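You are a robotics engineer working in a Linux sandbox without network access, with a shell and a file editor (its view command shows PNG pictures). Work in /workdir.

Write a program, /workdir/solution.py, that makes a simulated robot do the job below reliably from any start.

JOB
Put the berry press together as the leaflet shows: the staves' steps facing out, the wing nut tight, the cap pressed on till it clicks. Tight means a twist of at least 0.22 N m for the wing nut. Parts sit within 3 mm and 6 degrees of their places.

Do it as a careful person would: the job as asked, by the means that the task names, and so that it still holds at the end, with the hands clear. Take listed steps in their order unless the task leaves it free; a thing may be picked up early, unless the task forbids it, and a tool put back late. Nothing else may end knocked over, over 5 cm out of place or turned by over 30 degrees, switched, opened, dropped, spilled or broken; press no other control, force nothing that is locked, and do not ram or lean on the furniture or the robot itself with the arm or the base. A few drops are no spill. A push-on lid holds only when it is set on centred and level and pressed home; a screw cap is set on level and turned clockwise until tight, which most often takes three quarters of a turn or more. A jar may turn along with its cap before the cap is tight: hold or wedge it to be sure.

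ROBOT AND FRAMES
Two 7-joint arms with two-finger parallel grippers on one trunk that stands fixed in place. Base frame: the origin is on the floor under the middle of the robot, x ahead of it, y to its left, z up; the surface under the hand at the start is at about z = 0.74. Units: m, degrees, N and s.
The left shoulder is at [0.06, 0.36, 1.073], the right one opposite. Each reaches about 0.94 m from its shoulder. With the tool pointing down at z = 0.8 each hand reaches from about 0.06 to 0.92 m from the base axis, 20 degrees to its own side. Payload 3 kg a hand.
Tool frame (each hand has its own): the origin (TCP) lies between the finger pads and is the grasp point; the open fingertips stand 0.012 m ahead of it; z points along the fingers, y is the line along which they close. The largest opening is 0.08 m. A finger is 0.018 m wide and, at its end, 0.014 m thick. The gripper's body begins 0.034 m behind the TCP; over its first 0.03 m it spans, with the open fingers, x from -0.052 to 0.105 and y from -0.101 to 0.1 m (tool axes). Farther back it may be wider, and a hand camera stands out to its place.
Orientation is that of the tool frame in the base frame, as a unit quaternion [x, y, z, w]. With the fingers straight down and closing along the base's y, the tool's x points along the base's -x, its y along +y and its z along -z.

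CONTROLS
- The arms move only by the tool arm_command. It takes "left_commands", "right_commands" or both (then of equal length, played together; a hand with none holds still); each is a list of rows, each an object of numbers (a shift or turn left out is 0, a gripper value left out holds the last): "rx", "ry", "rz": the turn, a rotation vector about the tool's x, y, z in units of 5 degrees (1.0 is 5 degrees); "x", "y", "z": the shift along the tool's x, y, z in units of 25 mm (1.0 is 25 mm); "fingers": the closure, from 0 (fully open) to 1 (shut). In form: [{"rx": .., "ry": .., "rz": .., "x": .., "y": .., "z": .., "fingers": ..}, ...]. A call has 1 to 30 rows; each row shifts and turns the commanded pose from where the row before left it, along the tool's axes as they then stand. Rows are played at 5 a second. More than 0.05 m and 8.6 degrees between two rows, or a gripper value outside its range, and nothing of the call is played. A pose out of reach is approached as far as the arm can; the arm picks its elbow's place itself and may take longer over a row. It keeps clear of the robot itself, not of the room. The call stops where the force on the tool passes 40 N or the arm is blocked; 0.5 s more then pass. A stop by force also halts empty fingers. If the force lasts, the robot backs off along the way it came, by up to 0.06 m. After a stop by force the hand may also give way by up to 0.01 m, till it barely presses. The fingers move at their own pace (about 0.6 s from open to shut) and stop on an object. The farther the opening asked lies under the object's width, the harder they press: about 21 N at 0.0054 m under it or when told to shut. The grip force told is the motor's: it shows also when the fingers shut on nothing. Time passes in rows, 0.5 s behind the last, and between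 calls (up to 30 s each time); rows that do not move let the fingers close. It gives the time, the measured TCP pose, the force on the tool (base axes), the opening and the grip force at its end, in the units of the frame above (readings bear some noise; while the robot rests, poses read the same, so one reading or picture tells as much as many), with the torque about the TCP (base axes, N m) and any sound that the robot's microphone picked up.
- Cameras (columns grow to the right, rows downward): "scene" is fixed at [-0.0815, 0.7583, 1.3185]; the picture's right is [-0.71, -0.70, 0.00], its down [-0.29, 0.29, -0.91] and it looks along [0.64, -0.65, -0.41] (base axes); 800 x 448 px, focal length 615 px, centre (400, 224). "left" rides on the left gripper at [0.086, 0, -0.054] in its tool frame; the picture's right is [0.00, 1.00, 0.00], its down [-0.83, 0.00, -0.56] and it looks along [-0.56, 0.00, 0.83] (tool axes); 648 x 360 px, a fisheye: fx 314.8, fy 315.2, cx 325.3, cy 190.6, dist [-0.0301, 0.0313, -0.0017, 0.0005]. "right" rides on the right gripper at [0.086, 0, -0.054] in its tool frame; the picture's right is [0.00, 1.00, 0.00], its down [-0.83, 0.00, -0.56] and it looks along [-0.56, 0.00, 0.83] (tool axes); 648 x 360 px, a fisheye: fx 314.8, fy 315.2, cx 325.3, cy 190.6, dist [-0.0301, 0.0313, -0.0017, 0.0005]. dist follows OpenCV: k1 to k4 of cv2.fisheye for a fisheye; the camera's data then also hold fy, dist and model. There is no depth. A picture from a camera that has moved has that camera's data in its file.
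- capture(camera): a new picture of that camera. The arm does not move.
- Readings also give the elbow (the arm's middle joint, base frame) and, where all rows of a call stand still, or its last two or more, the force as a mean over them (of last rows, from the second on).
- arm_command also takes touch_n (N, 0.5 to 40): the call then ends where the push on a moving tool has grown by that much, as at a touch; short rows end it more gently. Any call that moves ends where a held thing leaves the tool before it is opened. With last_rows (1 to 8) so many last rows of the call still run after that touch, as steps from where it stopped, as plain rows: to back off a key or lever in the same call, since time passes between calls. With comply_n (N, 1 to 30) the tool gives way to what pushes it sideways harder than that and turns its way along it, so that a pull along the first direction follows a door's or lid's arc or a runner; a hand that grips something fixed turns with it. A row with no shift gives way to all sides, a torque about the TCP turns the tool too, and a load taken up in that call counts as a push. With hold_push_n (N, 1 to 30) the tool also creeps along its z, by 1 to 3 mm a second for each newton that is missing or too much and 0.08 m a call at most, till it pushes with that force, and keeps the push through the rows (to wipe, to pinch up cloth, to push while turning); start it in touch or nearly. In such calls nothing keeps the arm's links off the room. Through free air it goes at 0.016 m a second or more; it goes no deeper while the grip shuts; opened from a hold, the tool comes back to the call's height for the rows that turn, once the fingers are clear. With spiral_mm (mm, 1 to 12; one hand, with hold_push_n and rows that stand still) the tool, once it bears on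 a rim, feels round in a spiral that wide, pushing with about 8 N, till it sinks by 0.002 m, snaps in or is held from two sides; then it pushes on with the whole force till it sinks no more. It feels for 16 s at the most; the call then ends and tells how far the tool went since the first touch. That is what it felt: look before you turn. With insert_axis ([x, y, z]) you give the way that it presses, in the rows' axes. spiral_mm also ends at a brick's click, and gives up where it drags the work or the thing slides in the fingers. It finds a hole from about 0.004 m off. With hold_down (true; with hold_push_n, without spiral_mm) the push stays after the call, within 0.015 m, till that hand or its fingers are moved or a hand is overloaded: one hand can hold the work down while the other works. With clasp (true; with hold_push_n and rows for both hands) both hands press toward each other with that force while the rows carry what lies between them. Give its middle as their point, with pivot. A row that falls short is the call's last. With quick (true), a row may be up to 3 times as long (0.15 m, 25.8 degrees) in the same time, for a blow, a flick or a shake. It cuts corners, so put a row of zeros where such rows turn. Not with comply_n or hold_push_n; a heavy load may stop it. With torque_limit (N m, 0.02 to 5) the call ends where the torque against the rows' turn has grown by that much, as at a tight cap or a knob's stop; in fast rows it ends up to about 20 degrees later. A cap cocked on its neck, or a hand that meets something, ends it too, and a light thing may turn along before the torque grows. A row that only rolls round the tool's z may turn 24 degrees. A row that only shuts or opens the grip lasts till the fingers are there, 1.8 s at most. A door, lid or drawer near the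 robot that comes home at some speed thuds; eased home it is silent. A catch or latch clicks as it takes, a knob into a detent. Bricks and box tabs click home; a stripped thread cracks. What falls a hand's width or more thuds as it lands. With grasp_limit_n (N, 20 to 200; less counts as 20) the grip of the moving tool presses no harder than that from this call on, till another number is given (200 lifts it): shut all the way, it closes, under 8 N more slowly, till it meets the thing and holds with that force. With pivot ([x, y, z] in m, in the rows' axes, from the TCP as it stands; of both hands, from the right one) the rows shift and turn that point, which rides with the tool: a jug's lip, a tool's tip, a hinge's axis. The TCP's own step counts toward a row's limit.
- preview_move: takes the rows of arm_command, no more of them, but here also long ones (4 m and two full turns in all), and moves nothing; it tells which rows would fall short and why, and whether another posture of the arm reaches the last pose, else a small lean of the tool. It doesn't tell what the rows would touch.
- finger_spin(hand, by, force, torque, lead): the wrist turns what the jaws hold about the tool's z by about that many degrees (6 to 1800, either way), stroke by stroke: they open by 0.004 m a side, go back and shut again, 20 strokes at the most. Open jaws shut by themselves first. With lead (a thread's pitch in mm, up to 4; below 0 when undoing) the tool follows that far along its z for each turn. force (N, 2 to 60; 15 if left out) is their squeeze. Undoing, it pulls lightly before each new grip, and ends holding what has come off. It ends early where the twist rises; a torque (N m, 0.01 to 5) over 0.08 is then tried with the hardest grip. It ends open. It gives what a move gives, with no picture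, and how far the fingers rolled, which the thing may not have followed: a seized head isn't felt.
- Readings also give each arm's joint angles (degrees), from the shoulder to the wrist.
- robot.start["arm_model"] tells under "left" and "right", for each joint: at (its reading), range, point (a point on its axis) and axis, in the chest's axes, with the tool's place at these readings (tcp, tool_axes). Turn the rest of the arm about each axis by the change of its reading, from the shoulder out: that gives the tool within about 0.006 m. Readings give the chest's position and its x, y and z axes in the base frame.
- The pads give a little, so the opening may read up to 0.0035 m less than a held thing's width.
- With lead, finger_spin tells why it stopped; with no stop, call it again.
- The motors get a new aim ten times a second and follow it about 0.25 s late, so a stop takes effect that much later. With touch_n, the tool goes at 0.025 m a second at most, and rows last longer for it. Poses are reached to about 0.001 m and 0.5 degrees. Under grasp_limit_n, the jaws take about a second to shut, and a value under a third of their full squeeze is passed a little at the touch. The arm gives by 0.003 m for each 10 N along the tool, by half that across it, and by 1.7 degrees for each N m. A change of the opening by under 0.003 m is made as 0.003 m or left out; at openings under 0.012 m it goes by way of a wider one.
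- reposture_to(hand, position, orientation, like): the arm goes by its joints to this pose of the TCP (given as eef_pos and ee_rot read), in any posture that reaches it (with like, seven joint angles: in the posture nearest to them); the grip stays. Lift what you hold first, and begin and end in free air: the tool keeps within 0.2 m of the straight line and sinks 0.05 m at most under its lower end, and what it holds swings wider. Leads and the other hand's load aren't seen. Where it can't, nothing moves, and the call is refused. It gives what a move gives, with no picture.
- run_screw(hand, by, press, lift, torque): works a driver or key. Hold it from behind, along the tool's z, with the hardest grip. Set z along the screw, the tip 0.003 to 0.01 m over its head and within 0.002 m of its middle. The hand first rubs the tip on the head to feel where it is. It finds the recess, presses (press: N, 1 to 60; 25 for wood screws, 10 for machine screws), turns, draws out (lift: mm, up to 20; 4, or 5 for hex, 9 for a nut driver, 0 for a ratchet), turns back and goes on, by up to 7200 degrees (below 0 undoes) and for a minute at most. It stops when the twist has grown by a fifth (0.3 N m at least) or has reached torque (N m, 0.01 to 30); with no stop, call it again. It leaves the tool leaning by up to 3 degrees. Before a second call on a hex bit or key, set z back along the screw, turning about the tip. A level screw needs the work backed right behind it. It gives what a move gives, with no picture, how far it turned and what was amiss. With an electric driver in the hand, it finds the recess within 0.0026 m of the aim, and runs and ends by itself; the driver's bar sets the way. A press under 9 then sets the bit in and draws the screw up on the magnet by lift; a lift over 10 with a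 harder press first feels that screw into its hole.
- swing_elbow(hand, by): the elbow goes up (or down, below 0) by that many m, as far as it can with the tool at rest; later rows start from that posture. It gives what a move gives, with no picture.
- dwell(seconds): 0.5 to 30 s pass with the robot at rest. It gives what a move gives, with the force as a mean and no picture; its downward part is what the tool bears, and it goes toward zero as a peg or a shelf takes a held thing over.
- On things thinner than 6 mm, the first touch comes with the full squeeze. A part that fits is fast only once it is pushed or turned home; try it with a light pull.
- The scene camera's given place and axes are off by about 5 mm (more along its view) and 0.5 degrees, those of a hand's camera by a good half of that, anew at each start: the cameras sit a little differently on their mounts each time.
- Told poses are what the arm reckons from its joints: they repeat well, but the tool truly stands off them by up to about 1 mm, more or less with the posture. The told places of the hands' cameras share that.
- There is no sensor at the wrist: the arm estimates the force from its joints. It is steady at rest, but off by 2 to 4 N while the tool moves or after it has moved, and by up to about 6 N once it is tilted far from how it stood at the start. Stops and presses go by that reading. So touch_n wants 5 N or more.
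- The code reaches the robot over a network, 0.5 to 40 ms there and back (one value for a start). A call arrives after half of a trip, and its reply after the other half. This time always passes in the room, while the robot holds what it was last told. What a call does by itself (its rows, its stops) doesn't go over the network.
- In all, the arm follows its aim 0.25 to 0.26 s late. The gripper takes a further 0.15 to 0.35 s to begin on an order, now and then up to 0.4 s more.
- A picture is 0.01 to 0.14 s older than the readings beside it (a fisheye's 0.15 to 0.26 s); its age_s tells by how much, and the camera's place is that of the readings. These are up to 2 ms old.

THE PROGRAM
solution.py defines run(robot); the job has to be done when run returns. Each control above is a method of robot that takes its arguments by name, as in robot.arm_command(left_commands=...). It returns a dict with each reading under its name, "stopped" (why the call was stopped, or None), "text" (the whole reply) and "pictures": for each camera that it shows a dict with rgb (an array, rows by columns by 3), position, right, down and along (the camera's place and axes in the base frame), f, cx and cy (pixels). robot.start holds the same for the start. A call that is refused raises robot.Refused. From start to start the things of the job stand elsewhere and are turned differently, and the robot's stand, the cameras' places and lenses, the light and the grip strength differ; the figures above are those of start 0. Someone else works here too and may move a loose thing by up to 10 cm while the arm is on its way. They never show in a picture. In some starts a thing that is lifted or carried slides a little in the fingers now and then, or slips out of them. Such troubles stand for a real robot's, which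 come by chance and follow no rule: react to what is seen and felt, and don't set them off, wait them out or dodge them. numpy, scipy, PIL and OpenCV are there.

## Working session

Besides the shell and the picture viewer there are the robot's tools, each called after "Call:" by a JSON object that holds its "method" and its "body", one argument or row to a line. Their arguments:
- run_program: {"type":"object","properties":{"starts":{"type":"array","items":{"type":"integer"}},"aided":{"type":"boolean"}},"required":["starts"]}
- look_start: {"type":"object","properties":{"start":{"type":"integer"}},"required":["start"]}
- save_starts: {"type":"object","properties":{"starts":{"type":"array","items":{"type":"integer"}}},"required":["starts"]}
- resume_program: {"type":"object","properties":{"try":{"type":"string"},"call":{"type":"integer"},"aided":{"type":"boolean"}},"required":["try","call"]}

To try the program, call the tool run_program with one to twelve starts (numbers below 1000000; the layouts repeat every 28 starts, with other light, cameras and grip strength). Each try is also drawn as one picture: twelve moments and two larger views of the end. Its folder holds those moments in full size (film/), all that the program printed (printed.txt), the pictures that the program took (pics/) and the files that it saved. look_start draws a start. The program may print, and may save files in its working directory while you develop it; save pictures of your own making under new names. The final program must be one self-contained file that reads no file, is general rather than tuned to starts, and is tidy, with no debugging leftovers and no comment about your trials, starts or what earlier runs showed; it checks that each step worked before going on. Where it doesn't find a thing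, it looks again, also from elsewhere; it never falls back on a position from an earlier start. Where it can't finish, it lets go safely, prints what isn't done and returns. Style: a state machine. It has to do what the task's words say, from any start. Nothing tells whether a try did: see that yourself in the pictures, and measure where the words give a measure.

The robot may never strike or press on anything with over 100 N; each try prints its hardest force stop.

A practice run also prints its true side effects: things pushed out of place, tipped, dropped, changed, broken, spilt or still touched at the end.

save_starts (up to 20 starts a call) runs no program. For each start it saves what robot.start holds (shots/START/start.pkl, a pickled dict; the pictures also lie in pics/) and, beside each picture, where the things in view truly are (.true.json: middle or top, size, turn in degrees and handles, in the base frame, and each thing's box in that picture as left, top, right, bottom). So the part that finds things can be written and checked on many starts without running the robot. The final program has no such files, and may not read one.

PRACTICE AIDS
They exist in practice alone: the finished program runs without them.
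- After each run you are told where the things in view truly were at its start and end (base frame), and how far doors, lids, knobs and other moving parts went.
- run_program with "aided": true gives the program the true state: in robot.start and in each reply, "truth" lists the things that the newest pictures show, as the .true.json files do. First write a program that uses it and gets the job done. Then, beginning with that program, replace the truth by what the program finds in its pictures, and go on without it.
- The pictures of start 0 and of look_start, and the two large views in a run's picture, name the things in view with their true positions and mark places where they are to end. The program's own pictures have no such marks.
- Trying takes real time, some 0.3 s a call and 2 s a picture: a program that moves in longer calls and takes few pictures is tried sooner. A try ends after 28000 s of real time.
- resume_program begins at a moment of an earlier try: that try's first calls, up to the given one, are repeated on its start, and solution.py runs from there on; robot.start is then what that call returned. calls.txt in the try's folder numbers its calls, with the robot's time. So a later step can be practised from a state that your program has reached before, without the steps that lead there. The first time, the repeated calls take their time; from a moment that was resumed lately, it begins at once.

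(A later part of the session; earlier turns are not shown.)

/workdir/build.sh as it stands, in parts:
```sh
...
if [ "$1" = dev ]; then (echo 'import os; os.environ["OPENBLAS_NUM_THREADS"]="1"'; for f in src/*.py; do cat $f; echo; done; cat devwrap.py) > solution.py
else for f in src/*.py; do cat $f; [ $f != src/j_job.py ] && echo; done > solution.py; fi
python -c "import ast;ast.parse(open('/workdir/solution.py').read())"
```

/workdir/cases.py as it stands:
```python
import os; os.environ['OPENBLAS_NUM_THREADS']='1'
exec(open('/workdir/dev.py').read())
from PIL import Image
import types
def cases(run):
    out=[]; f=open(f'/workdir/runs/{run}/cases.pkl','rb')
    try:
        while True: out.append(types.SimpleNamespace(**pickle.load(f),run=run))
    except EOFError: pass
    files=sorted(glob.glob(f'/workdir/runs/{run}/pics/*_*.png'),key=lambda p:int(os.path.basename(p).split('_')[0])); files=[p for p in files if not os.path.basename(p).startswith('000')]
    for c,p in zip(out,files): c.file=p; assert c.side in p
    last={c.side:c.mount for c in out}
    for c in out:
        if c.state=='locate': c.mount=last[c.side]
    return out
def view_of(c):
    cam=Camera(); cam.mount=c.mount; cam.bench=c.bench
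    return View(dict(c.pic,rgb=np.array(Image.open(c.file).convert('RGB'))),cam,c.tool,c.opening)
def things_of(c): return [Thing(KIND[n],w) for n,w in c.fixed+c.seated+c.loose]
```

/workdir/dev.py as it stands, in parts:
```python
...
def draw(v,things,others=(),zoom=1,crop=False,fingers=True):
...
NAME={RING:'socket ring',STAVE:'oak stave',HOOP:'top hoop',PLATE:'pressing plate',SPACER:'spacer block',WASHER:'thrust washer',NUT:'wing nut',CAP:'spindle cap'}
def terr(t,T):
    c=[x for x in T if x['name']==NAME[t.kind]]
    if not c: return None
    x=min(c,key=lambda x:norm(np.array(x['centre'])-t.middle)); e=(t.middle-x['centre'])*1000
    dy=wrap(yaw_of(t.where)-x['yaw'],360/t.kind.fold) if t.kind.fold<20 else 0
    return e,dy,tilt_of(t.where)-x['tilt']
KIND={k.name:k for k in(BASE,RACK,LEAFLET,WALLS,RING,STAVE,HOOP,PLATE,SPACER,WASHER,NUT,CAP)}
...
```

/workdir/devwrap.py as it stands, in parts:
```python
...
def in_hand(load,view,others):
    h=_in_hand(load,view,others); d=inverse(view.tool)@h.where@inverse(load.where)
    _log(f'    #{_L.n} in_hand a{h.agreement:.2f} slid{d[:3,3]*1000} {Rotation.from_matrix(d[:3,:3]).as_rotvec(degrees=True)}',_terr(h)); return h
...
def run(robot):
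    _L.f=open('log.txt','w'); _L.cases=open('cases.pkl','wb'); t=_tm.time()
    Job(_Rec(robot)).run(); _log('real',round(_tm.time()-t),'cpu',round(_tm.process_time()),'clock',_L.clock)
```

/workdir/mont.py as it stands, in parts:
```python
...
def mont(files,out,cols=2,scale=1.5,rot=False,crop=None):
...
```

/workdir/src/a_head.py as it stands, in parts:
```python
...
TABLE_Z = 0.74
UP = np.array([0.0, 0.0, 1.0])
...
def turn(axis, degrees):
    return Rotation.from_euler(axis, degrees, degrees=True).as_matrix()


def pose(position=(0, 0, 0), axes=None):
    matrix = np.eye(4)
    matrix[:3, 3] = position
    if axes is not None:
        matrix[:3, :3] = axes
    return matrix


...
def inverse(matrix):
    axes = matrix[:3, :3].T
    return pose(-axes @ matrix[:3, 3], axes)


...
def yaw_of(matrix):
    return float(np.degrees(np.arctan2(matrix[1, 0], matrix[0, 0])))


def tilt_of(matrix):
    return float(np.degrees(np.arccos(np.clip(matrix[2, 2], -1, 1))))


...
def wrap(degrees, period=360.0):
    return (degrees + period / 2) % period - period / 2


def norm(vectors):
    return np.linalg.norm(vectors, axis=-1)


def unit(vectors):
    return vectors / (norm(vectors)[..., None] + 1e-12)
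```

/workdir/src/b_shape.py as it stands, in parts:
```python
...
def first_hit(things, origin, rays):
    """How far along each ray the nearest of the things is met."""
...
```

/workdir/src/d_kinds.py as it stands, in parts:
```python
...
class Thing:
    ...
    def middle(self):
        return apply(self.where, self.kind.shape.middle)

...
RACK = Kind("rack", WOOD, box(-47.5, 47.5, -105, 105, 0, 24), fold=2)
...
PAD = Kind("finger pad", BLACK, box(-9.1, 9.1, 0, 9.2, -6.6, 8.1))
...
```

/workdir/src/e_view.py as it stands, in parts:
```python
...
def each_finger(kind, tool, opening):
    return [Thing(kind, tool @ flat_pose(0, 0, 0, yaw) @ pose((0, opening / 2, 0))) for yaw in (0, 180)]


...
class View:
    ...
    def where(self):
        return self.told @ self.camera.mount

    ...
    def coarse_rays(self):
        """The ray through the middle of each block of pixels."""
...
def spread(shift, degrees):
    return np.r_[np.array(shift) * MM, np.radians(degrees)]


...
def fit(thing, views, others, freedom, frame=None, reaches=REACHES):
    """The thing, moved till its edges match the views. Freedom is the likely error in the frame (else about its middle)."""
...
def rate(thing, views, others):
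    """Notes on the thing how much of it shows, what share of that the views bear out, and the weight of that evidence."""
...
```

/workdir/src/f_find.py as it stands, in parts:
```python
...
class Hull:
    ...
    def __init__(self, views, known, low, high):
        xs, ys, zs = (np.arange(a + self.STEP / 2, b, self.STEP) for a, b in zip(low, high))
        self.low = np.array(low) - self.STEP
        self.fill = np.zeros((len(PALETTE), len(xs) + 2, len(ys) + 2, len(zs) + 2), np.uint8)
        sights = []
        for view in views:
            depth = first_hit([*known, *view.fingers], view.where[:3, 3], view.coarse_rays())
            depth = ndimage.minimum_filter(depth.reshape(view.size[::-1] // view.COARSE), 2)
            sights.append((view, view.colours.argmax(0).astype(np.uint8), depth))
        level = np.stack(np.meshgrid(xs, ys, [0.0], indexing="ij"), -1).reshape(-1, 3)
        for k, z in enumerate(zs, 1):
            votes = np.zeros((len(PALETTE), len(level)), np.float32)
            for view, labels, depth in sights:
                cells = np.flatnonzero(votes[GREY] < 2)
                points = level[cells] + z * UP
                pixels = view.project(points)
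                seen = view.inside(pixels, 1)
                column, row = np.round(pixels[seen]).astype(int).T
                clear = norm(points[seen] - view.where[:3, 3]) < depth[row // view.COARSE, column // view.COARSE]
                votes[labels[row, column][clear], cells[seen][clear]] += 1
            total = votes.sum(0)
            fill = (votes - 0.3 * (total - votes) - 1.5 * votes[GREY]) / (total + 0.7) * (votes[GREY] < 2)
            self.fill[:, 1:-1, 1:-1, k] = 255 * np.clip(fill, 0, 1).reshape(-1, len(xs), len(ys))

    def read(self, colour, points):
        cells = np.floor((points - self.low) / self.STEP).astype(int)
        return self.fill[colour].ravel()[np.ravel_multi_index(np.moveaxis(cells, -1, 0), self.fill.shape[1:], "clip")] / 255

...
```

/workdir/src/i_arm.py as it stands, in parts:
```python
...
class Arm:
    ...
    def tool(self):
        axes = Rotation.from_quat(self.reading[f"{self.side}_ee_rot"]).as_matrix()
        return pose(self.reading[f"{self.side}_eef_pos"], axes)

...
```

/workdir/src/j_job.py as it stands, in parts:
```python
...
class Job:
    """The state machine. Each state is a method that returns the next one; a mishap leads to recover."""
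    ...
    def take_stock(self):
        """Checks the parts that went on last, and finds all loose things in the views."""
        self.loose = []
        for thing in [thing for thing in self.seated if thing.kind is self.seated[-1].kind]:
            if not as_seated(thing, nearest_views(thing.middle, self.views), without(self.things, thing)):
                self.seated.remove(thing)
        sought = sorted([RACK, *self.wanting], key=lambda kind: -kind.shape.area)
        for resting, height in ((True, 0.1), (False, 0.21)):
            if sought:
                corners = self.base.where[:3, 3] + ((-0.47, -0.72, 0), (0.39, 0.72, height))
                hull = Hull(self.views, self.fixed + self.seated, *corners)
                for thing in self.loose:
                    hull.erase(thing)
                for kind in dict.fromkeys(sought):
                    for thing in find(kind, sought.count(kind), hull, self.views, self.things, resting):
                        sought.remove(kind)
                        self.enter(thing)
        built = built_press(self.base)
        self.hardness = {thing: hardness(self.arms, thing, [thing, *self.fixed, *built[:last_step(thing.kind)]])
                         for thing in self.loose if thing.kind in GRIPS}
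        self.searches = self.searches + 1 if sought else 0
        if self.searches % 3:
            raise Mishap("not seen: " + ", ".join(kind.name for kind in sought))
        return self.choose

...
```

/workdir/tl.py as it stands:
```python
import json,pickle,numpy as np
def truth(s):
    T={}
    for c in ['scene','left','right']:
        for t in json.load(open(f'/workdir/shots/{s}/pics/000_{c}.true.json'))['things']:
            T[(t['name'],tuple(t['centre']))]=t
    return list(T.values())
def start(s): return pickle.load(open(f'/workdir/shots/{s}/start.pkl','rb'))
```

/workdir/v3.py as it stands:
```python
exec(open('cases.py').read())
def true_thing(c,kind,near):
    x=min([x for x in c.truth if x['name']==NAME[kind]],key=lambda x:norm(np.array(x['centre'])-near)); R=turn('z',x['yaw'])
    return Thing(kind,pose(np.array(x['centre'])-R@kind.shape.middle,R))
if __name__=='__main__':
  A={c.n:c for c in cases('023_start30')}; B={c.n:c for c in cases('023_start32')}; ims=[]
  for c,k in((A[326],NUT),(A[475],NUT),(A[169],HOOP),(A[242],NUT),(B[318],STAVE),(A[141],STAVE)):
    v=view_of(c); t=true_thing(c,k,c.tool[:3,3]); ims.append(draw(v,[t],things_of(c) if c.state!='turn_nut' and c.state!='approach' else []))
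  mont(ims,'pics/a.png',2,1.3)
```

View /workdir/pics/a.png

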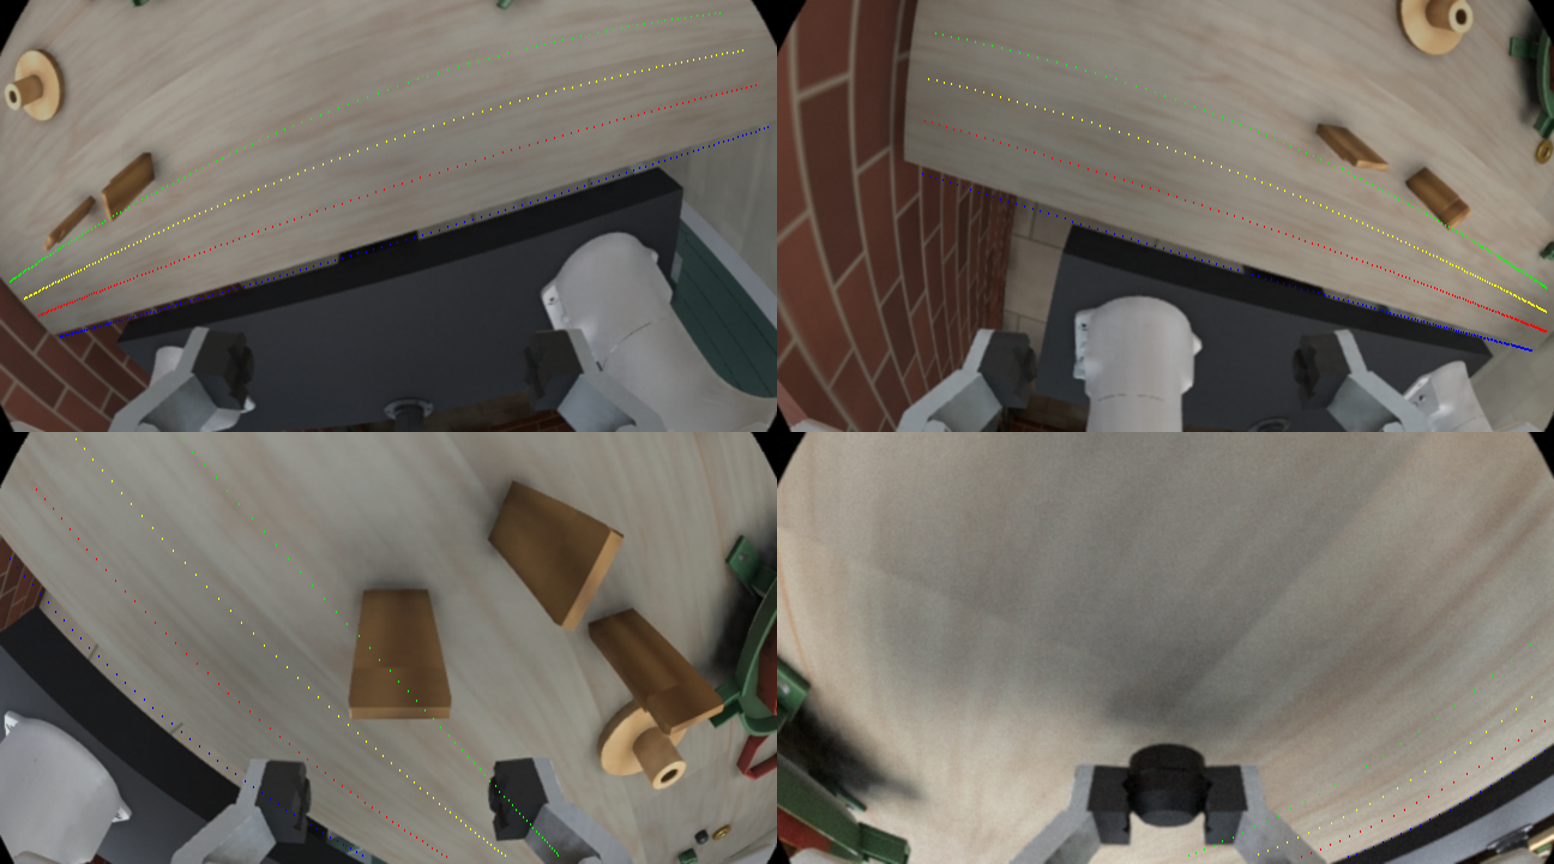

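```bash
cd /workdir; python - <<'E'
import re
p='src/f_find.py'; s=open(p).read()
s=s.replace('''            depth = first_hit([*known, *view.fingers], view.where[:3, 3], view.coarse_rays())
''','''            eye, rays = view.where[:3, 3], view.coarse_rays()
            depth = first_hit([*known, *view.fingers], eye, rays)
            landing = eye[0] + rays[:, 0] * (TABLE_Z - eye[2]) / np.minimum(rays[:, 2], -0.01)
            depth[landing < low[0]] = 0  # what lies past the bench's near edge may have any colour
''')
open(p,'w').write(s)
p='src/j_job.py'; s=open(p).read()
s=s.replace('((-0.47, -0.72, 0), (0.39, 0.72, height))','((-0.445, -0.72, 0), (0.39, 0.72, height))')
open(p,'w').write(s)
E
cat > t11.py <<'E'
# take_stock on every recorded survey of a run
exec(open('v3.py').read().split("if __name__")[0])
import tl
def groups(A):
    G=[]
    for k,c in enumerate(A):
        if c.state in('locate','survey'):
            if k and A[k-1].state==c.state and len(G[-1])<18: G[-1].append(c)
            else: G.append([c])
    return G
def stock(A,C):
    V=[view_of(c) for c in C]; T=list({(x['name'],tuple(np.round(x['centre'],2))):x for c in C for x in c.truth}.values()); t0=time.time()
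    J=Job(types.SimpleNamespace(start=tl.start(0))); J.fixed=[Thing(KIND[n],w) for n,w in A[-1].fixed]; J.base=J.fixed[0]; J.views=V
    J.seated=[Thing(KIND[n],w) for n,w in C[-1].seated]; n0=len(J.seated)
    try: J.take_stock()
    except Mishap as m: print(m,end=' ')
    out=[]
    for f in J.loose:
        if f.kind is RACK: continue
        e,dy,dt=terr(f,T); out.append(f'{f.agreement:.2f}'+(f' {f.kind.name}!e{e} y{dy:.0f} t{dt:.0f}' if norm(e)>3 or abs(dy)>3 or abs(dt)>3 else ''))
    print(C[-1].n,len(C),f'seated {n0}->{len(J.seated)}',' '.join(out),round(time.time()-t0),flush=True); return J
if __name__=='__main__':
    A=cases(sys.argv[1]); G=groups(A)
    for k in (map(int,sys.argv[2:]) if sys.argv[2:] else range(len(G))): stock(A,G[k])
E
(python t11.py 023_start32 0 1 2 3 5 7 9 11 13 15 > o1.txt 2>&1 &) ; python t11.py 023_start30 0 1 3 6 8 10; sleep 45; cat o1.txt
```

```text
39 18 seated 0->0 0.58 0.84 0.64 0.75 0.72 0.61 0.66 0.67 0.59 0.71 0.64 0.71 0.75 0.66 0.73 0.70 13
309 18 seated 14->14 0.75 0.70 5
413 18 seated 15->15 0.60 5
574 18 seated 15->15 0.71 5
680 18 seated 15->15 0.69 5
843 18 seated 15->15 0.75 5
40 18 seated 0->0 0.58 0.83 0.66 0.77 0.66 0.62 0.66 0.68 0.67 0.65 0.79 0.76 0.67 0.68 0.78 0.69 13
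79 18 seated 0->0 0.65 0.80 0.69 0.63 0.66 0.78 0.67 0.79 0.73 0.71 0.81 0.68 0.70 0.76 0.78 0.73 13
129 18 seated 0->0 0.63 0.80 0.72 0.73 0.69 0.59 0.64 0.67 0.68 0.67 0.82 0.73 0.68 0.73 0.79 0.73 13
168 18 seated 0->0 0.63 0.81 0.71 0.61 0.65 0.68 0.73 0.74 0.79 0.73 0.75 0.67 0.71 0.77 0.76 0.73 13
278 18 seated 2->2 0.81 0.72 0.76 0.60 0.72 0.65 0.70 0.65 0.81 0.75 0.69 0.70 0.77 0.68 11
387 18 seated 3->2 0.82 0.71 0.73 0.59 0.68 0.71 0.64 0.67 0.67 0.77 0.67 0.71 0.78 0.73 12
```

```bash
cd /workdir; cat o1.txt | tail -4; cat > t12.py <<'E'
exec(open('v3.py').read().split("if __name__")[0])
def held_cases(runs):
    out=[]
    for run_ in runs:
        key=None
        for c in cases(run_):
            if c.state in('line_up','insert') and c.trip and c.trip['on_press']:
                k=tuple(c.trip['pick'][:3,3])
                if k!=key: key=k; hold=c.trip['hold']; cnt=0
                cnt+=1
                if cnt<=2: c.hold=hold; c.kind=KIND[c.trip['kind']]; c.v=view_of(c); c.others=things_of(c); out.append(c)
    return out
def score(c,h):
    t=true_thing(c,c.kind,h.middle); x=min([x for x in c.truth if x['name']==NAME[c.kind]],key=lambda x:norm(np.array(x['centre'])-h.middle))
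    low=lambda t: t.middle-t.where[:3,2]*np.sign(t.where[2,2])*t.kind.shape.middle[2]
    e=(h.middle-t.middle)*1000; ax=unit(c.tool[:3,0]*(1,1,0)); ay=np.cross(-UP,ax)
    return np.array([e@ax,e@ay,e[2],tilt_of(h.where) if tilt_of(h.where)<90 else 180-tilt_of(h.where),x['tilt'],wrap(yaw_of(h.where)-x['yaw'],360/c.kind.fold) if c.kind.fold<20 else 0])
if __name__=='__main__':
  np.set_printoptions(precision=1)
  C=held_cases(sys.argv[1:])
  for c in C:
    load=Thing(c.kind,c.tool@inverse(c.hold)); frame=pose(c.tool[:3,3]); row=[]
    p=rate(load,[c.v],c.others); row.append(f'{score(c,p)} a{p.agreement:.2f}')
    for fr in(spread((.4,.7,.7),(.2,.2,2)),):
        F=pose(c.tool[:3,3],turn('z',np.degrees(np.arctan2(c.tool[1,0],c.tool[0,0]))))
        h=rate(fit(load,[c.v],c.others,fr,F),[c.v],c.others); row.append(f'{score(c,h)[[0,1,2,3,5]]} a{h.agreement:.2f} e{h.evidence:.0f}')
    w=in_hand(Thing(c.kind,inverse(c.hold)),c.v,c.others); row.append(f'{score(c,w)[[0,1,2,3,5]]} r{w.evidence/h.evidence:.2f}')
    print(c.run[-2:],c.n,c.side[0],c.kind.name[:5],' | '.join(row))
E
python t12.py 023_start30 023_start32
```

```text
168 18 seated 0->0 0.63 0.81 0.71 0.61 0.65 0.68 0.73 0.74 0.79 0.73 0.75 0.67 0.71 0.77 0.76 0.73 13
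278 18 seated 2->2 0.81 0.72 0.76 0.60 0.72 0.65 0.70 0.65 0.81 0.75 0.69 0.70 0.77 0.68 11
387 18 seated 3->2 0.82 0.71 0.73 0.59 0.68 0.71 0.64 0.67 0.67 0.77 0.67 0.71 0.78 0.73 12
457 15 seated 2->2 0.84 0.77 0.82 0.85 0.66 0.73 0.65 0.67 0.76 0.73 0.70 0.76 0.73 0.67 12
30 49 r socke [-2.3 -0.4 -0.   0.2  0.  -0.1] a0.52 | [-1.8 -1.1 -0.   0.3  0. ] a0.75 e1498 | [-1.8 -1.1  0.5  0.9 -0.1] r1.08
30 51 r socke [-2.1  0.1  0.3  0.4  0.   0.4] a0.53 | [-1.5 -0.4  0.4  0.4  0.5] a0.78 e1460 | [-1.5 -0.4  0.7  0.3  0.4] r1.02
30 66 l stave [-0.6  0.2  0.5  0.3  0.   0.6] a0.74 | [-0.5  0.7  0.6  0.3  0.7] a0.84 e236 | [0.3 0.7 1.6 0.5 0.5] r1.06
30 68 l stave [-0.9  0.4  0.6  0.4  0.   0.1] a0.76 | [-0.8  0.9  0.9  0.4  0.3] a0.90 e244 | [0.1 0.8 2.1 0.2 0.3] r1.05
30 78 l stave [ 0.2 -0.3  0.5  0.2  0.  -0. ] a0.64 | [ 0.1  0.3  0.3  0.  -0.1] a0.75 e333 | [ 2.5  0.2  2.5  1.6 -0.1] r1.23
30 80 l stave [ 0.7 -0.2  1.2  1.5  2.   0.4] a0.67 | [0.6 0.2 1.2 1.3 0.5] a0.75 e333 | [3.3 0.  3.6 0.4 0.2] r1.15
30 91 l stave [ 0.2 -0.2  0.6  0.1  0.  -0.3] a0.38 | [-0.   0.9  1.   0.2 -0.3] a0.97 e330 | [ 0.6  0.9  1.6  0.5 -0.1] r1.05
30 93 l stave [ 0.1 -0.9  0.1  0.6  0.  -0.5] a0.47 | [-0.1  0.1  0.7  0.5 -1. ] a0.95 e215 | [ 0.3  0.1  1.8  1.1 -0.5] r1.02
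30 105 l stave [-1.2  0.5  0.5  0.1  0.  -0.2] a0.50 | [-1.3  1.2  0.8  0.3 -0.4] a0.73 e212 | [ 0.3  1.2  2.4  0.6 -0.5] r1.27
30 107 l stave [-1.1  0.5 -0.2  0.6  0.   0.3] a0.62 | [-1.   1.1  0.2  0.6  0.5] a0.77 e165 | [0.3 1.  1.5 0.1 0.1] r1.17
30 117 l stave [-0.4  0.3 -0.2  0.5  1.   0.9] a0.54 | [-0.6  0.4  0.8  0.6  0.5] a0.75 e221 | [0.4 0.4 1.9 0.7 0.3] r1.23
30 119 l stave [-1.1  0.5 -0.6  0.5  1.   0.5] a0.40 | [-1.2  0.6  0.2  0.5  0. ] a0.60 e102 | [ 0.6  0.5  2.1  0.3 -0.2] r1.57
30 129 l stave [-1.   0.1 -0.3  0.4  0.   0. ] a0.51 | [-1.2  0.1  0.9  0.1 -0. ] a0.76 e225 | [-0.2  0.1  1.9  0.4 -0.2] r1.22
30 131 l stave [-1.3  0.2 -0.6  0.4  0.   0. ] a0.40 | [-1.2 -0.1 -0.   0.3  0.1] a0.65 e122 | [ 0.  -0.3  1.2  0.5 -0.2] r1.44
30 141 l stave [-1.2 -0.2 -0.8  0.2  0.   0. ] a0.36 | [-0.9  0.8 -0.8  0.1  0.1] a0.49 e130 | [2.8 0.6 3.  1.4 0.3] r2.23
30 143 l stave [-1.5 -0.8  0.1  1.3  1.  -0.5] a0.36 | [-1.2 -0.1 -0.9  1.2 -0.7] a0.56 e172 | [ 1.2 -0.1  2.3  0.5 -0.5] r1.62
30 153 l stave [-2.2  0.7 -0.2  0.3  1.   0.2] a0.53 | [-1.8  0.1  0.2  0.4  0.9] a0.76 e226 | [-0.1  0.   2.   0.9  0.3] r1.35
30 155 l stave [-1.3  0.7 -0.6  0.7  0.   0.2] a0.42 | [-1.2  0.2 -0.1  0.6  1.2] a0.67 e105 | [ 0.5 -0.1  1.   1.   0.1] r1.54
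30 169 r top h [-1.2  0.8  0.3  0.3  1.  -0.2] a0.34 | [-1.1  0.3 -0.3  0.3 -0.9] a0.61 e75 | [ 0.9  0.7 -7.1  5.8 -0.7] r1.27
30 171 r top h [-1.7  0.9 -0.1  6.1  6.   0. ] a0.28 | [-1.5  0.  -0.9  6.1 -1.4] a0.58 e69 | [ 1.5 -0.3 -6.3  0.9 -1.6] r1.78
30 184 l press [-0.1 -0.1 -0.9  0.   0.   0. ] a0.46 | [0.  0.9 0.2 0.  0. ] a0.79 e589 | [0.5 0.8 0.9 0.3 0. ] r0.95
30 186 l press [ 0.3  0.1 -0.6  0.   0.   0. ] a0.47 | [0.4 0.9 0.5 0.  0. ] a0.75 e544 | [0.8 0.9 1.1 0.4 0. ] r0.99
30 199 l space [-0.2 -0.1  0.2  0.1  0.   0. ] a0.22 | [-0.3  0.5  1.6  0.1  0. ] a0.77 e292 | [-0.8  0.6  1.6  0.2  0. ] r1.05
30 201 l space [0.7 0.1 0.8 0.1 0.  0. ] a0.38 | [0.8 0.8 1.6 0.  0. ] a0.73 e274 | [-0.5  0.9  1.5  0.4  0. ] r1.06
30 211 l space [-0.7 -0.1 -0.3  0.5  1.   0. ] a0.49 | [-0.7  0.8 -0.4  0.4  0. ] a0.65 e221 | [-2.2  1.  -0.9  1.9  0. ] r1.26
30 213 l space [-0.4 -0.  -0.2  1.7  2.   0. ] a0.48 | [-0.1  0.7 -0.6  1.5  0. ] a0.64 e212 | [-0.8  0.9 -0.6  0.1  0. ] r1.21
30 226 r washe [ 0.9 -0.2  0.7  0.2  0.   0. ] a0.62 | [0.9 1.1 0.3 0.1 0. ] a0.81 e241 | [1.3 1.2 0.5 0.9 0. ] r1.05
30 228 r washe [ 1.  -0.2  0.1  0.8  1.   0. ] a0.57 | [ 1.   1.2 -0.3  0.7  0. ] a0.82 e243 | [ 1.7  1.3 -0.   0.3  0. ] r1.04
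30 240 r wing  [ 0.3 -0.4  0.3  0.1  0.  -0.2] a0.49 | [ 0.3  1.   0.4  0.1 -0.4] a0.75 e276 | [-0.4  1.1  0.   0.3 -0.2] r1.05
30 242 r wing  [ 0.1  0.3 -0.2  0.1  0.  -0.2] a0.48 | [ 0.1  1.7  0.   0.2 -0.4] a0.74 e270 | [-0.6  1.9 -0.3  0.4 -0.1] r1.05
30 316 l wing  [ 0.1 -0.5 -0.1  0.3  0.   0.2] a0.56 | [-0.   0.1  0.   0.3 -0.1] a0.72 e265 | [-1.4  0.2 -0.4  2.4  0. ] r1.14
30 318 l wing  [ 0.2 -0.4  0.   2.3  2.  -0.2] a0.55 | [ 0.1  0.3  0.   2.2 -0.8] a0.71 e259 | [-1.7  0.4 -0.9  0.2 -0.7] r1.11
30 773 r cap [ 0.1 -0.3 -0.2  0.2  0.   0. ] a0.56 | [-0.   0.8 -0.3  0.2  0. ] a0.69 e89 | [-2.1  0.9 -1.2  1.3  0. ] r1.18
30 775 r cap [ 0.  -0.7 -0.3  1.5  2.   0. ] a0.52 | [-0.1  0.5 -0.4  1.4  0. ] a0.71 e93 | [-1.2  0.6 -0.9  0.5  0. ] r1.13
30 850 l cap [-0.4  0.1  0.8  0.1  0.   0. ] a0.47 | [-0.6  1.   1.4  0.1  0. ] a0.85 e133 | [-1.2  1.1  1.2  1.3  0. ] r1.07
30 852 l cap [ 0.  -0.4  0.4  1.2  1.   0. ] a0.42 | [-0.1  0.4  1.2  1.2  0. ] a0.87 e136 | [0.1 0.4 1.5 0.2 0. ] r1.03
32 211 r socke [ 0.6  0.  -0.1  0.2  0.  -0.1] a0.62 | [-0.3  0.7  0.8  0.2  0. ] a0.79 e1631 | [-0.4  0.8  1.2  0.5 -0.3] r1.00
32 213 r socke [ 0.3 -0.1  0.7  0.5  0.  -0.1] a0.58 | [-0.7  0.6  1.2  0.5  0. ] a0.80 e1532 | [-0.8  0.7  1.8  0.4 -0.3] r1.05
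32 227 l stave [-1.9  0.7  0.2  0.1  1.  -1.1] a0.52 | [-1.7  0.5  0.3  0.4 -0.4] a0.53 e187 | [ 2.5  0.6  2.3  1.8 -0.7] r2.23
32 229 l stave [-1.2  0.5 -0.   1.8  2.  -0.8] a0.50 | [-1.   0.6 -0.2  1.8  0.3] a0.54 e190 | [ 3.   0.6  1.9  0.2 -0.2] r2.19
32 322 l stave [ 0.4  1.2 -0.8  0.1  1.  -8. ] a0.41 | [ 0.3  0.8  1.   0.5 -7.6] a0.70 e220 | [ 1.1  0.9  1.4  1.5 -7.6] r1.23
32 324 l stave [ 0.5  1.4 -1.1  1.3  0.  -8. ] a0.50 | [ 0.6  0.8 -1.5  0.9 -7.7] a0.57 e130 | [-0.9  0.8 -2.   0.2 -7.6] r1.65
32 589 r stave [ 0.2 -0.3  1.5  0.2  0.  -0. ] a0.47 | [ 0.3  0.1  0.7  0.2 -0.7] a0.84 e277 | [ 1.7  0.1  0.8  0.2 -0.5] r1.04
32 591 r stave [-0.6 -0.   0.4  0.3  0.  -0.4] a0.62 | [-0.7  0.2  0.6  0.2 -1.1] a0.86 e282 | [ 0.5  0.3  0.9  0.8 -0.9] r1.04
32 681 l stave [ 0.7  0.8  0.1  0.3  1.  -0.3] a0.69 | [ 0.5  0.3  0.5  0.3 -0.8] a0.84 e222 | [ 1.4  0.1  1.2  1.  -0.9] r1.11
32 683 l stave [ 0.5  1.2  0.   0.8  0.  -0.4] a0.70 | [ 0.3  0.9  0.2  0.3 -1. ] a0.84 e216 | [ 5.1  0.7  2.5  2.7 -0.8] r1.18
32 812 l stave [0.2 1.  0.  0.2 1.  0.1] a0.29 | [-0.  -0.1  0.7  0.2 -0.1] a0.72 e274 | [ 2.3 -0.1  3.4  1.6 -0.4] r1.28
32 814 l stave [ 0.3  0.9 -0.   1.8  1.   0. ] a0.42 | [0.1 0.1 0.7 1.5 0.1] a0.70 e268 | [ 2.7  0.1  3.8  0.3 -0.2] r1.29
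32 824 l stave [-1.9  1.4 -0.3  0.3  1.  -0.1] a0.50 | [-1.3  0.8 -0.1  0.7  0.7] a0.68 e186 | [ 0.5  0.9  1.7  1.  -0. ] r1.52
32 826 l stave [-2.4  1.6 -0.5  1.   0.   0.4] a0.55 | [-2.2  1.3 -0.3  0.9  1. ] a0.61 e82 | [0.7 1.  1.4 1.2 0.4] r1.74
32 837 l stave [-1.2  0.7  0.4  0.3  1.  -0.2] a0.42 | [-1.   1.3 -0.6  0.4  0. ] a0.59 e194 | [2.1 1.3 3.2 1.  0.1] r1.55
32 839 l stave [-1.9  1.2  0.3  1.1  1.   0.3] a0.42 | [-1.6  1.5 -0.7  1.   0.6] a0.57 e179 | [1.5 1.5 3.1 0.2 0.5] r1.68
32 850 l stave [-2.6  0.4  0.5  0.1  0.   0.2] a0.40 | [-2.   1.3 -0.1  0.3 -0.4] a0.73 e208 | [-0.1  1.3  1.8  0.3 -0.2] r1.35
32 852 l stave [-2.6  0.2  0.4  0.1  0.   0.2] a0.69 | [-2.2  1.   0.2  0.2  0.1] a0.76 e156 | [-0.1  1.2  1.5  0.9  0.7] r1.29
32 863 l stave [0.3 0.5 0.6 0.3 1.  0. ] a0.47 | [ 0.1 -0.3  0.9  0.3  0.3] a0.63 e218 | [ 1.9 -0.3  3.2  1.3 -0.2] r1.30
32 865 l stave [-0.5  0.9  0.6  1.7  2.   0.8] a0.41 | [-0.3  0.   0.5  1.6  2. ] a0.62 e211 | [ 1.8 -0.1  2.8  0.8  0.7] r1.38
32 875 l stave [-1.6 -0.3  0.8  0.1  1.   0.5] a0.30 | [-1.3  1.5  0.7  0.3  0.7] a0.61 e201 | [0.7 1.4 2.8 0.9 0.6] r1.37
32 877 l stave [-1.5 -1.1  0.5  1.1  1.   0.6] a0.26 | [-1.1  0.8  0.3  0.9  0.2] a0.60 e200 | [1.3 0.8 2.9 0.2 0.3] r1.42
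32 890 r top h [ 0.5 -0.8 -0.6  0.6  1.  -0.2] a0.21 | [ 0.4 -1.3 -0.1  0.6 -1. ] a0.39 e20 | [ 0.8 -0.9 -7.5  6.6 -0.7] r3.78
32 892 r top h [ 0.2 -0.1 -0.2  2.7  3.  -0.6] a0.23 | [ 0.1 -0.6  0.1  2.7 -1.3] a0.36 e13 | [ 0.5 -0.1 -3.8  2.1 -0.9] r7.51
32 905 l press [-0.   0.1  0.4  0.2  0.   0. ] a0.64 | [0.4 0.6 0.7 0.1 0. ] a0.76 e548 | [1.  0.6 1.5 0.5 0. ] r1.03
32 907 l press [ 0.4  0.9 -0.2  0.4  0.   0. ] a0.67 | [1.  1.1 0.3 0.4 0. ] a0.78 e573 | [1.5 1.1 0.9 0.3 0. ] r1.00
32 919 l space [1.  0.9 0.  0.3 0.  0. ] a0.58 | [0.9 1.2 0.3 0.5 0. ] a0.64 e198 | [-1.2  1.1 -0.8  2.2  0. ] r1.18
32 921 l space [0.9 1.1 0.9 1.6 1.  0. ] a0.57 | [1.  1.3 0.6 1.4 0. ] a0.66 e217 | [-0.6  1.3 -0.2  0.1  0. ] r1.08
32 931 l space [ 0.2  0.2 -0.1  0.3  0.   0. ] a0.61 | [ 0.3  0.5 -0.1  0.4  0. ] a0.68 e225 | [-1.6  0.4 -1.   1.8  0. ] r1.01
32 933 l space [ 0.9  0.8 -0.2  1.   1.   0. ] a0.64 | [ 0.8  1.1 -0.   0.8  0. ] a0.69 e230 | [ 0.5  1.1 -0.1  0.3  0. ] r1.03
32 946 r washe [0.3 0.5 0.  0.1 1.  0. ] a0.50 | [0.3 0.8 0.9 0.1 0. ] a0.73 e218 | [2.2 0.8 2.4 1.4 0. ] r1.02
32 948 r washe [ 0.3 -0.   0.7  1.1  1.   0. ] a0.56 | [0.2 0.2 1.5 1.1 0. ] a0.75 e227 | [1.9 0.3 2.7 0.3 0. ] r1.02
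32 959 r wing  [-0.8  0.   0.5  0.1  0.   0. ] a0.55 | [-0.8  0.4 -0.   0.1  0. ] a0.67 e228 | [-0.6  0.2  0.4  2.  -0.3] r1.10
32 961 r wing  [-0.8  0.2 -0.4  2.6  3.   0. ] a0.56 | [-0.7  0.6 -1.   2.5 -0.4] a0.63 e210 | [-0.5  0.6 -0.5  0.8 -0.3] r1.15
```

```bash
cd /workdir; cat > w2.py <<'E'
exec(open('t12.py').read().split("if __name__")[0])
A={c.n:c for c in cases('023_start30')}; B={c.n:c for c in cases('023_start32')}; ims=[]
for c in(A[141],B[227],B[824],A[91],A[169],B[890]):
    k=KIND[c.trip['kind']]; v=view_of(c); t=Thing(k,c.tool@inverse(c.trip['hold']))
    t=rate(fit(t,[v],[],spread((.4,.7,.7),(.2,.2,2))),[v],[]); print(score(types.SimpleNamespace(**c.__dict__,kind=k),t))
    im=draw(v,[t],[],zoom=3); ims.append(im[3*110:3*360,3*215:3*435])
mont(ims,'pics/a.png',3,1)
E
python w2.py
```

```text
Traceback (most recent call last):
  File "/workdir/w2.py", line 1, in <module>
    exec(open('t12.py').read().split("if __name__")[0])
    ~~~~^^^^^^^^^^^^^^^^^^^^^^^^^^^^^^^^^^^^^^^^^^^^^^^
  File "<string>", line 1
    exec(open('v3.py').read().split("
                                    ^
SyntaxError: unterminated string literal (detected at line 1)
```

View /workdir/pics/a.png

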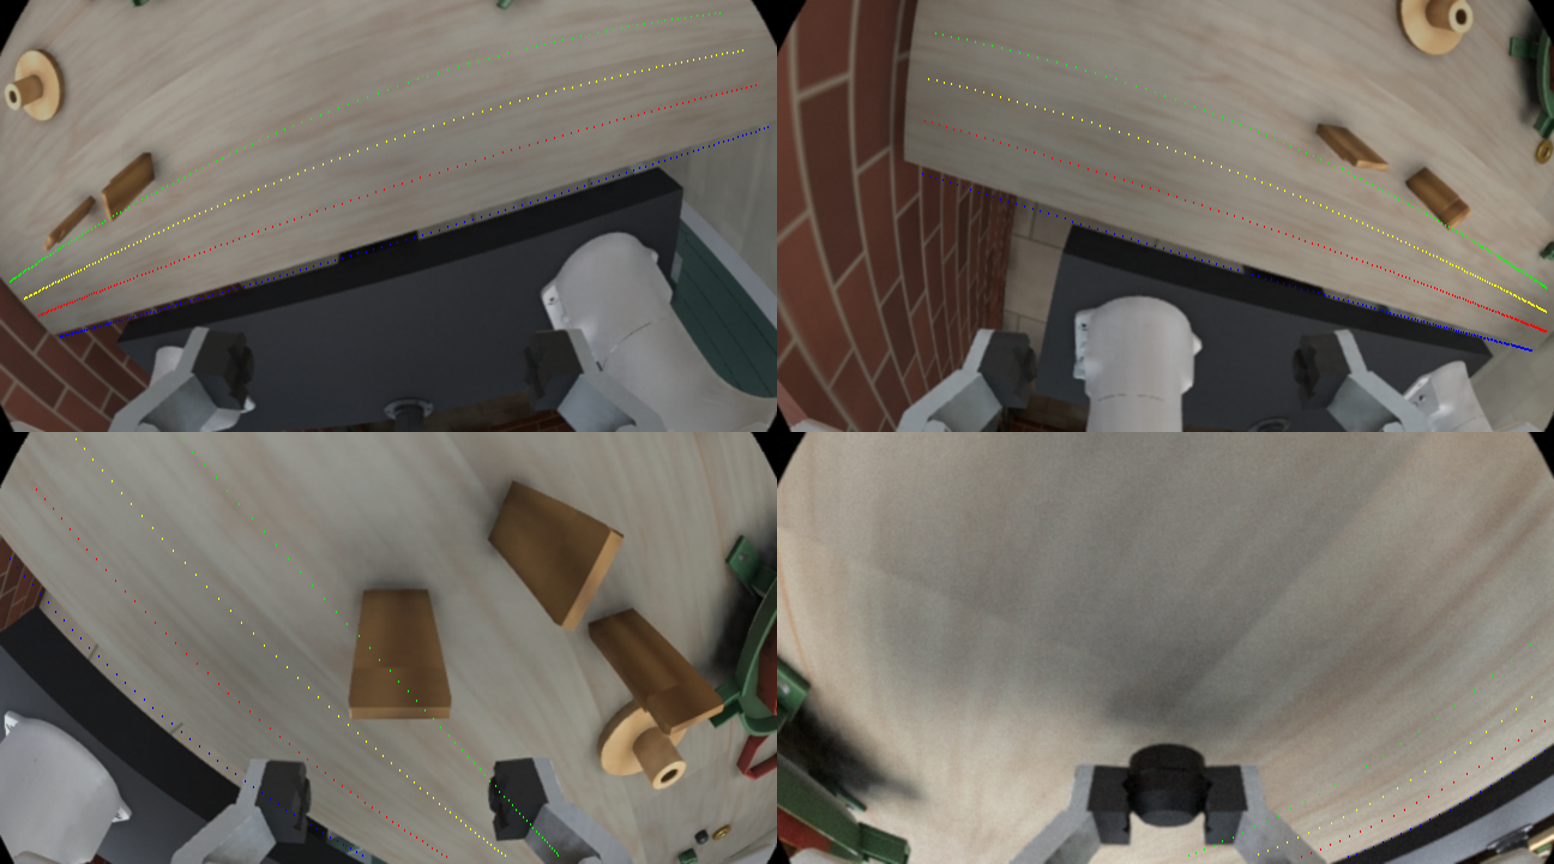

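```bash
cd /workdir; cat > lib.py <<'E'
exec(open('/workdir/cases.py').read())
import tl
np.set_printoptions(precision=1)
def truth_of(c,kind,near): return min([x for x in c.truth if x['name']==NAME[kind]],key=lambda x:norm(np.array(x['centre'])-near))
def true_thing(c,kind,near):
    x=truth_of(c,kind,near); R=turn('z',x['yaw'])
    return Thing(kind,pose(np.array(x['centre'])-R@kind.shape.middle,R))
def held_cases(runs,most=2):
    out=[]
    for run_ in runs:
        key=None
        for c in cases(run_):
            if c.state in('line_up','insert') and c.trip and c.trip['on_press']:
                k=tuple(c.trip['pick'][:3,3])
                if k!=key: key=k; hold=c.trip['hold']; cnt=0
                cnt+=1
                if cnt<=most: c.hold=hold; c.kind=KIND[c.trip['kind']]; c.v=view_of(c); c.others=things_of(c); out.append(c)
    return out
def score(c,h):
    x=truth_of(c,h.kind,h.middle)
    e=(h.middle-x['centre'])*1000; ax=unit(c.tool[:3,0]*(1,1,0)); ay=np.cross(-UP,ax)
    return np.array([e@ax,e@ay,e[2],tilt_of(h.where) if tilt_of(h.where)<90 else 180-tilt_of(h.where),x['tilt'],wrap(yaw_of(h.where)-x['yaw'],360/h.kind.fold) if h.kind.fold<20 else 0])
def groups(A):
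    G=[]
    for k,c in enumerate(A):
        if c.state in('locate','survey'):
            if k and A[k-1].state==c.state and len(G[-1])<18: G[-1].append(c)
            else: G.append([c])
    return G
E
cat > w2.py <<'E'
exec(open('lib.py').read())
A={c.n:c for c in cases('023_start30')}; B={c.n:c for c in cases('023_start32')}; ims=[]
for c in(A[141],B[227],B[824],A[91],A[169],B[890]):
    k=KIND[c.trip['kind']]; v=view_of(c); t=Thing(k,c.tool@inverse(c.trip['hold']))
    t=rate(fit(t,[v],[],spread((.4,.7,.7),(.2,.2,2))),[v],[]); print(score(c,t))
    im=draw(v,[t],[],zoom=3); ims.append(im[3*110:3*360,3*215:3*435])
mont(ims,'pics/a.png',3,1)
E
python w2.py
```

```text
[-0.6  0.7 -0.6  0.2  0.   0.1]
[-1.7  0.6  0.3  0.3  1.  -0.3]
[-1.1  0.9  0.1  0.6  1.   0.8]
[ 0.   0.9  1.   0.2  0.  -0.4]
[-1.   0.8  0.   0.3  1.  -0.7]
[ 0.2 -0.8 -0.1  0.6  1.  -0.7]
```

View /workdir/pics/a.png

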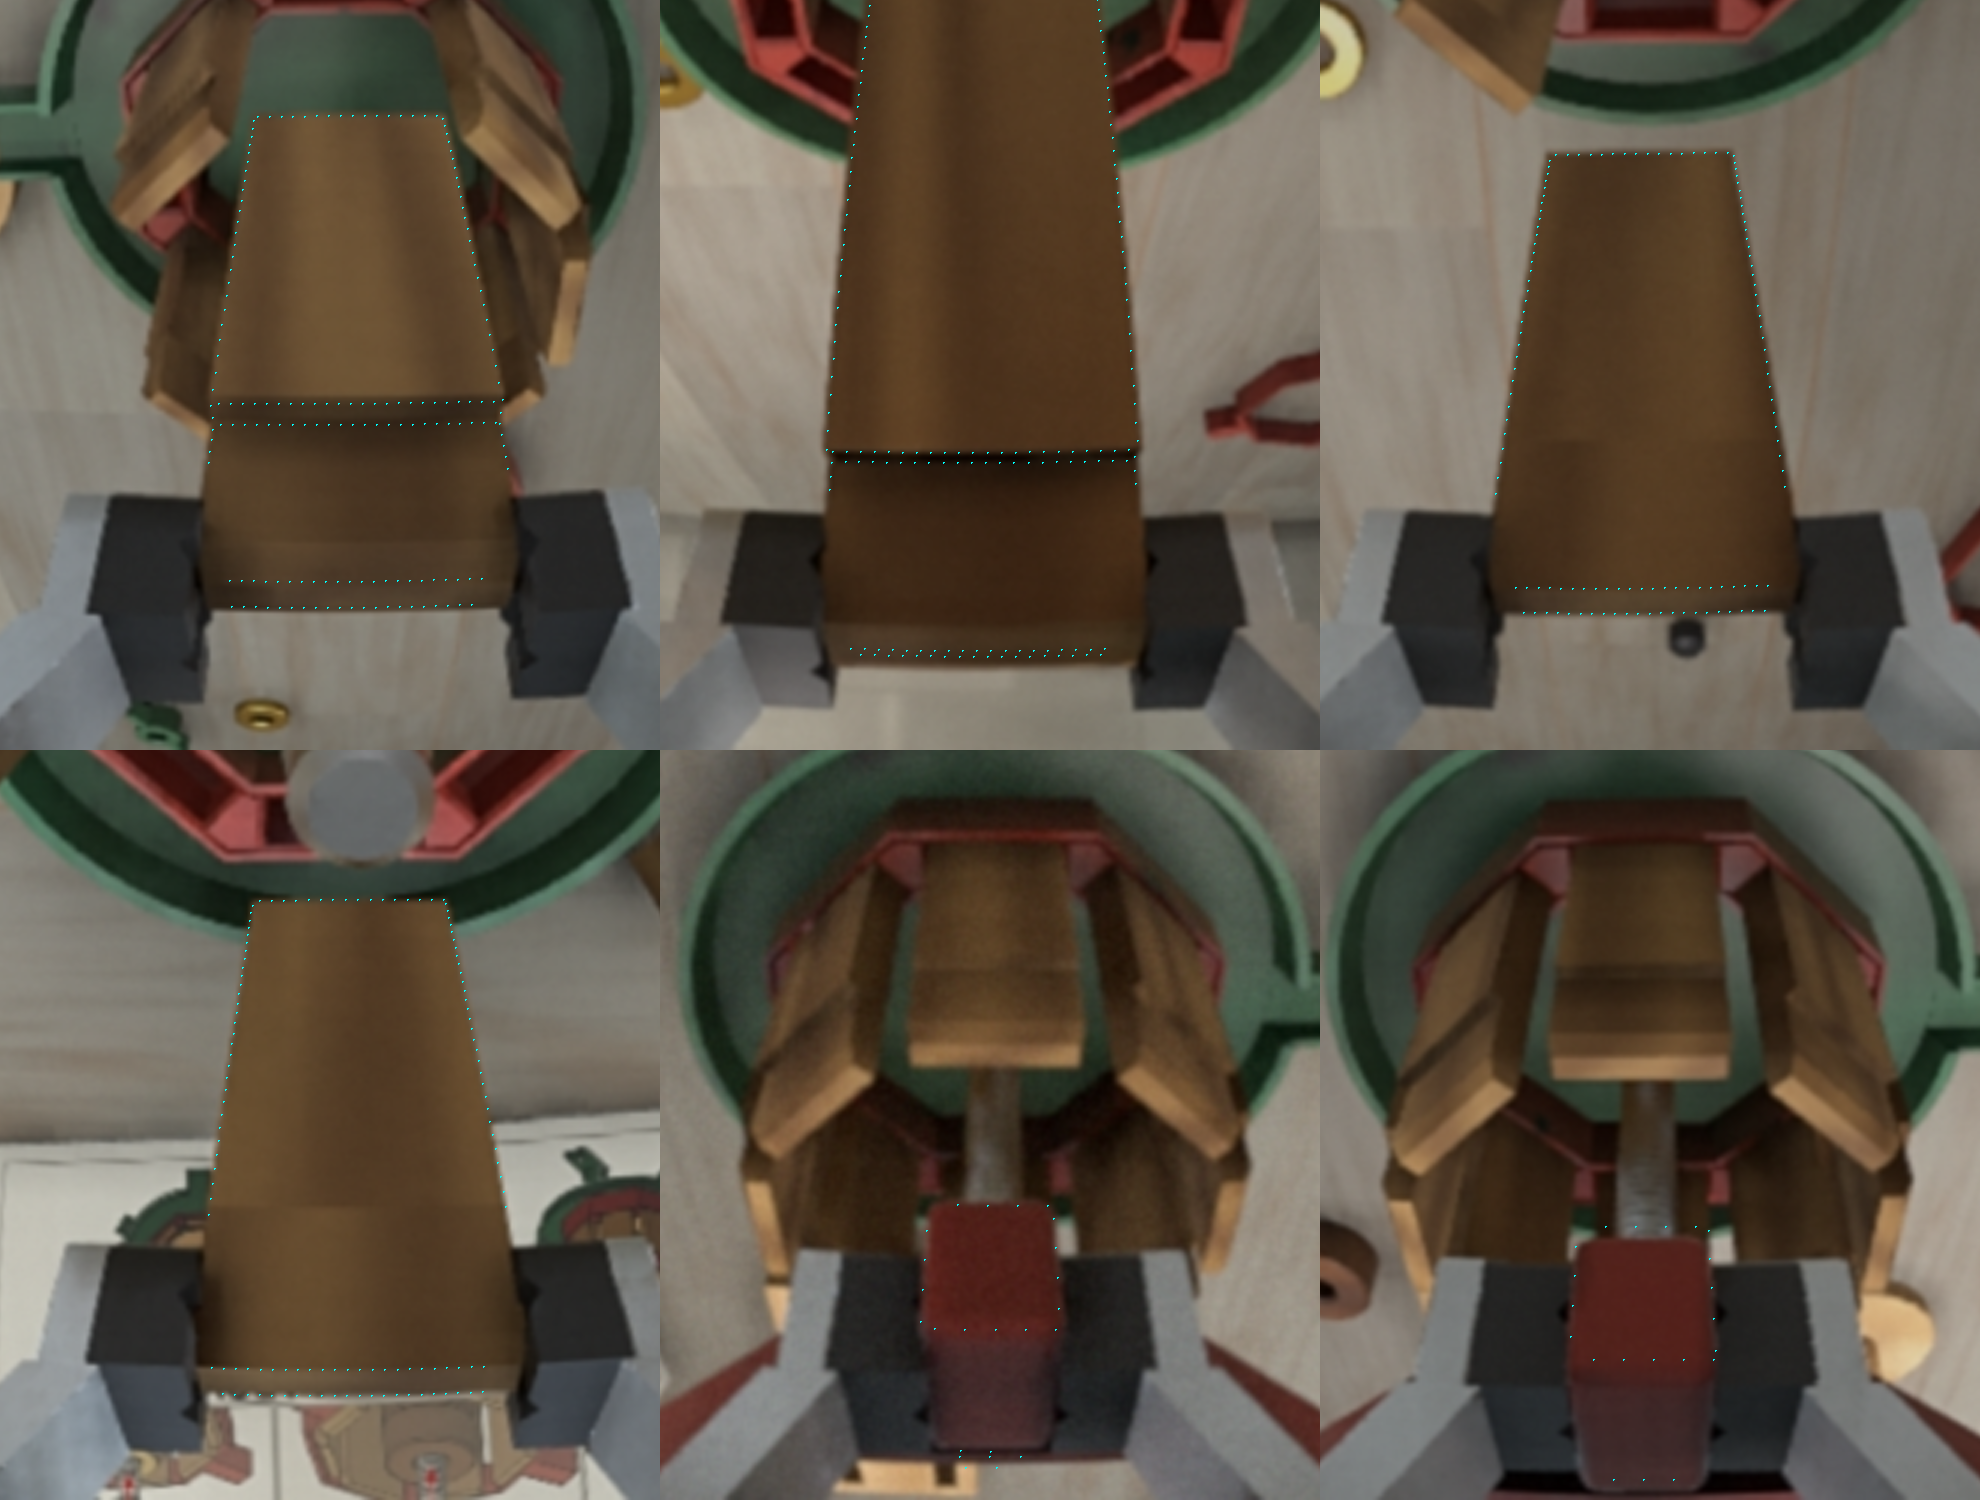

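```bash
cd /workdir; cat > w3.py <<'E'
exec(open('lib.py').read())
ims=[]
for run_ in('023_start30','023_start32'):
  A=cases(run_)
  for side in('left','right'):
    c=[c for c in A if c.side==side and c.state=='locate'][-1]; v=view_of(c)
    print(run_,side,c.opening,c.mount[:3,3]*1000,Rotation.from_matrix(c.mount[:3,:3]).as_rotvec(degrees=True)*10, v.centre, v.focal)
    im=draw(v,each_finger(PAD,v.tool,v.opening),[],zoom=6,fingers=False); ims.append(np.concatenate([im[6*260:6*355,6*150:6*230],im[6*260:6*355,6*425:6*505]],1))
mont(ims,'pics/a.png',2,1)
E
python w3.py
```

```text
023_start30 left 0.08 [-2.3  3.   0.8] [ 0.1 -0.3  2.5] [325.3 190.6] [314.8 315.2]
023_start30 right 0.08 [ 0.5 -0.1 -3.2] [-2.1  0.7 -0.1] [325.3 190.6] [314.8 315.2]
023_start32 left 0.08 [ 1.1 -0.  -3. ] [ 2.2  1.9 -2.5] [325.3 190.6] [314.8 315.2]
023_start32 right 0.08 [0.4 0.1 2.1] [-2.6  2.6  0.8] [325.3 190.6] [314.8 315.2]
```

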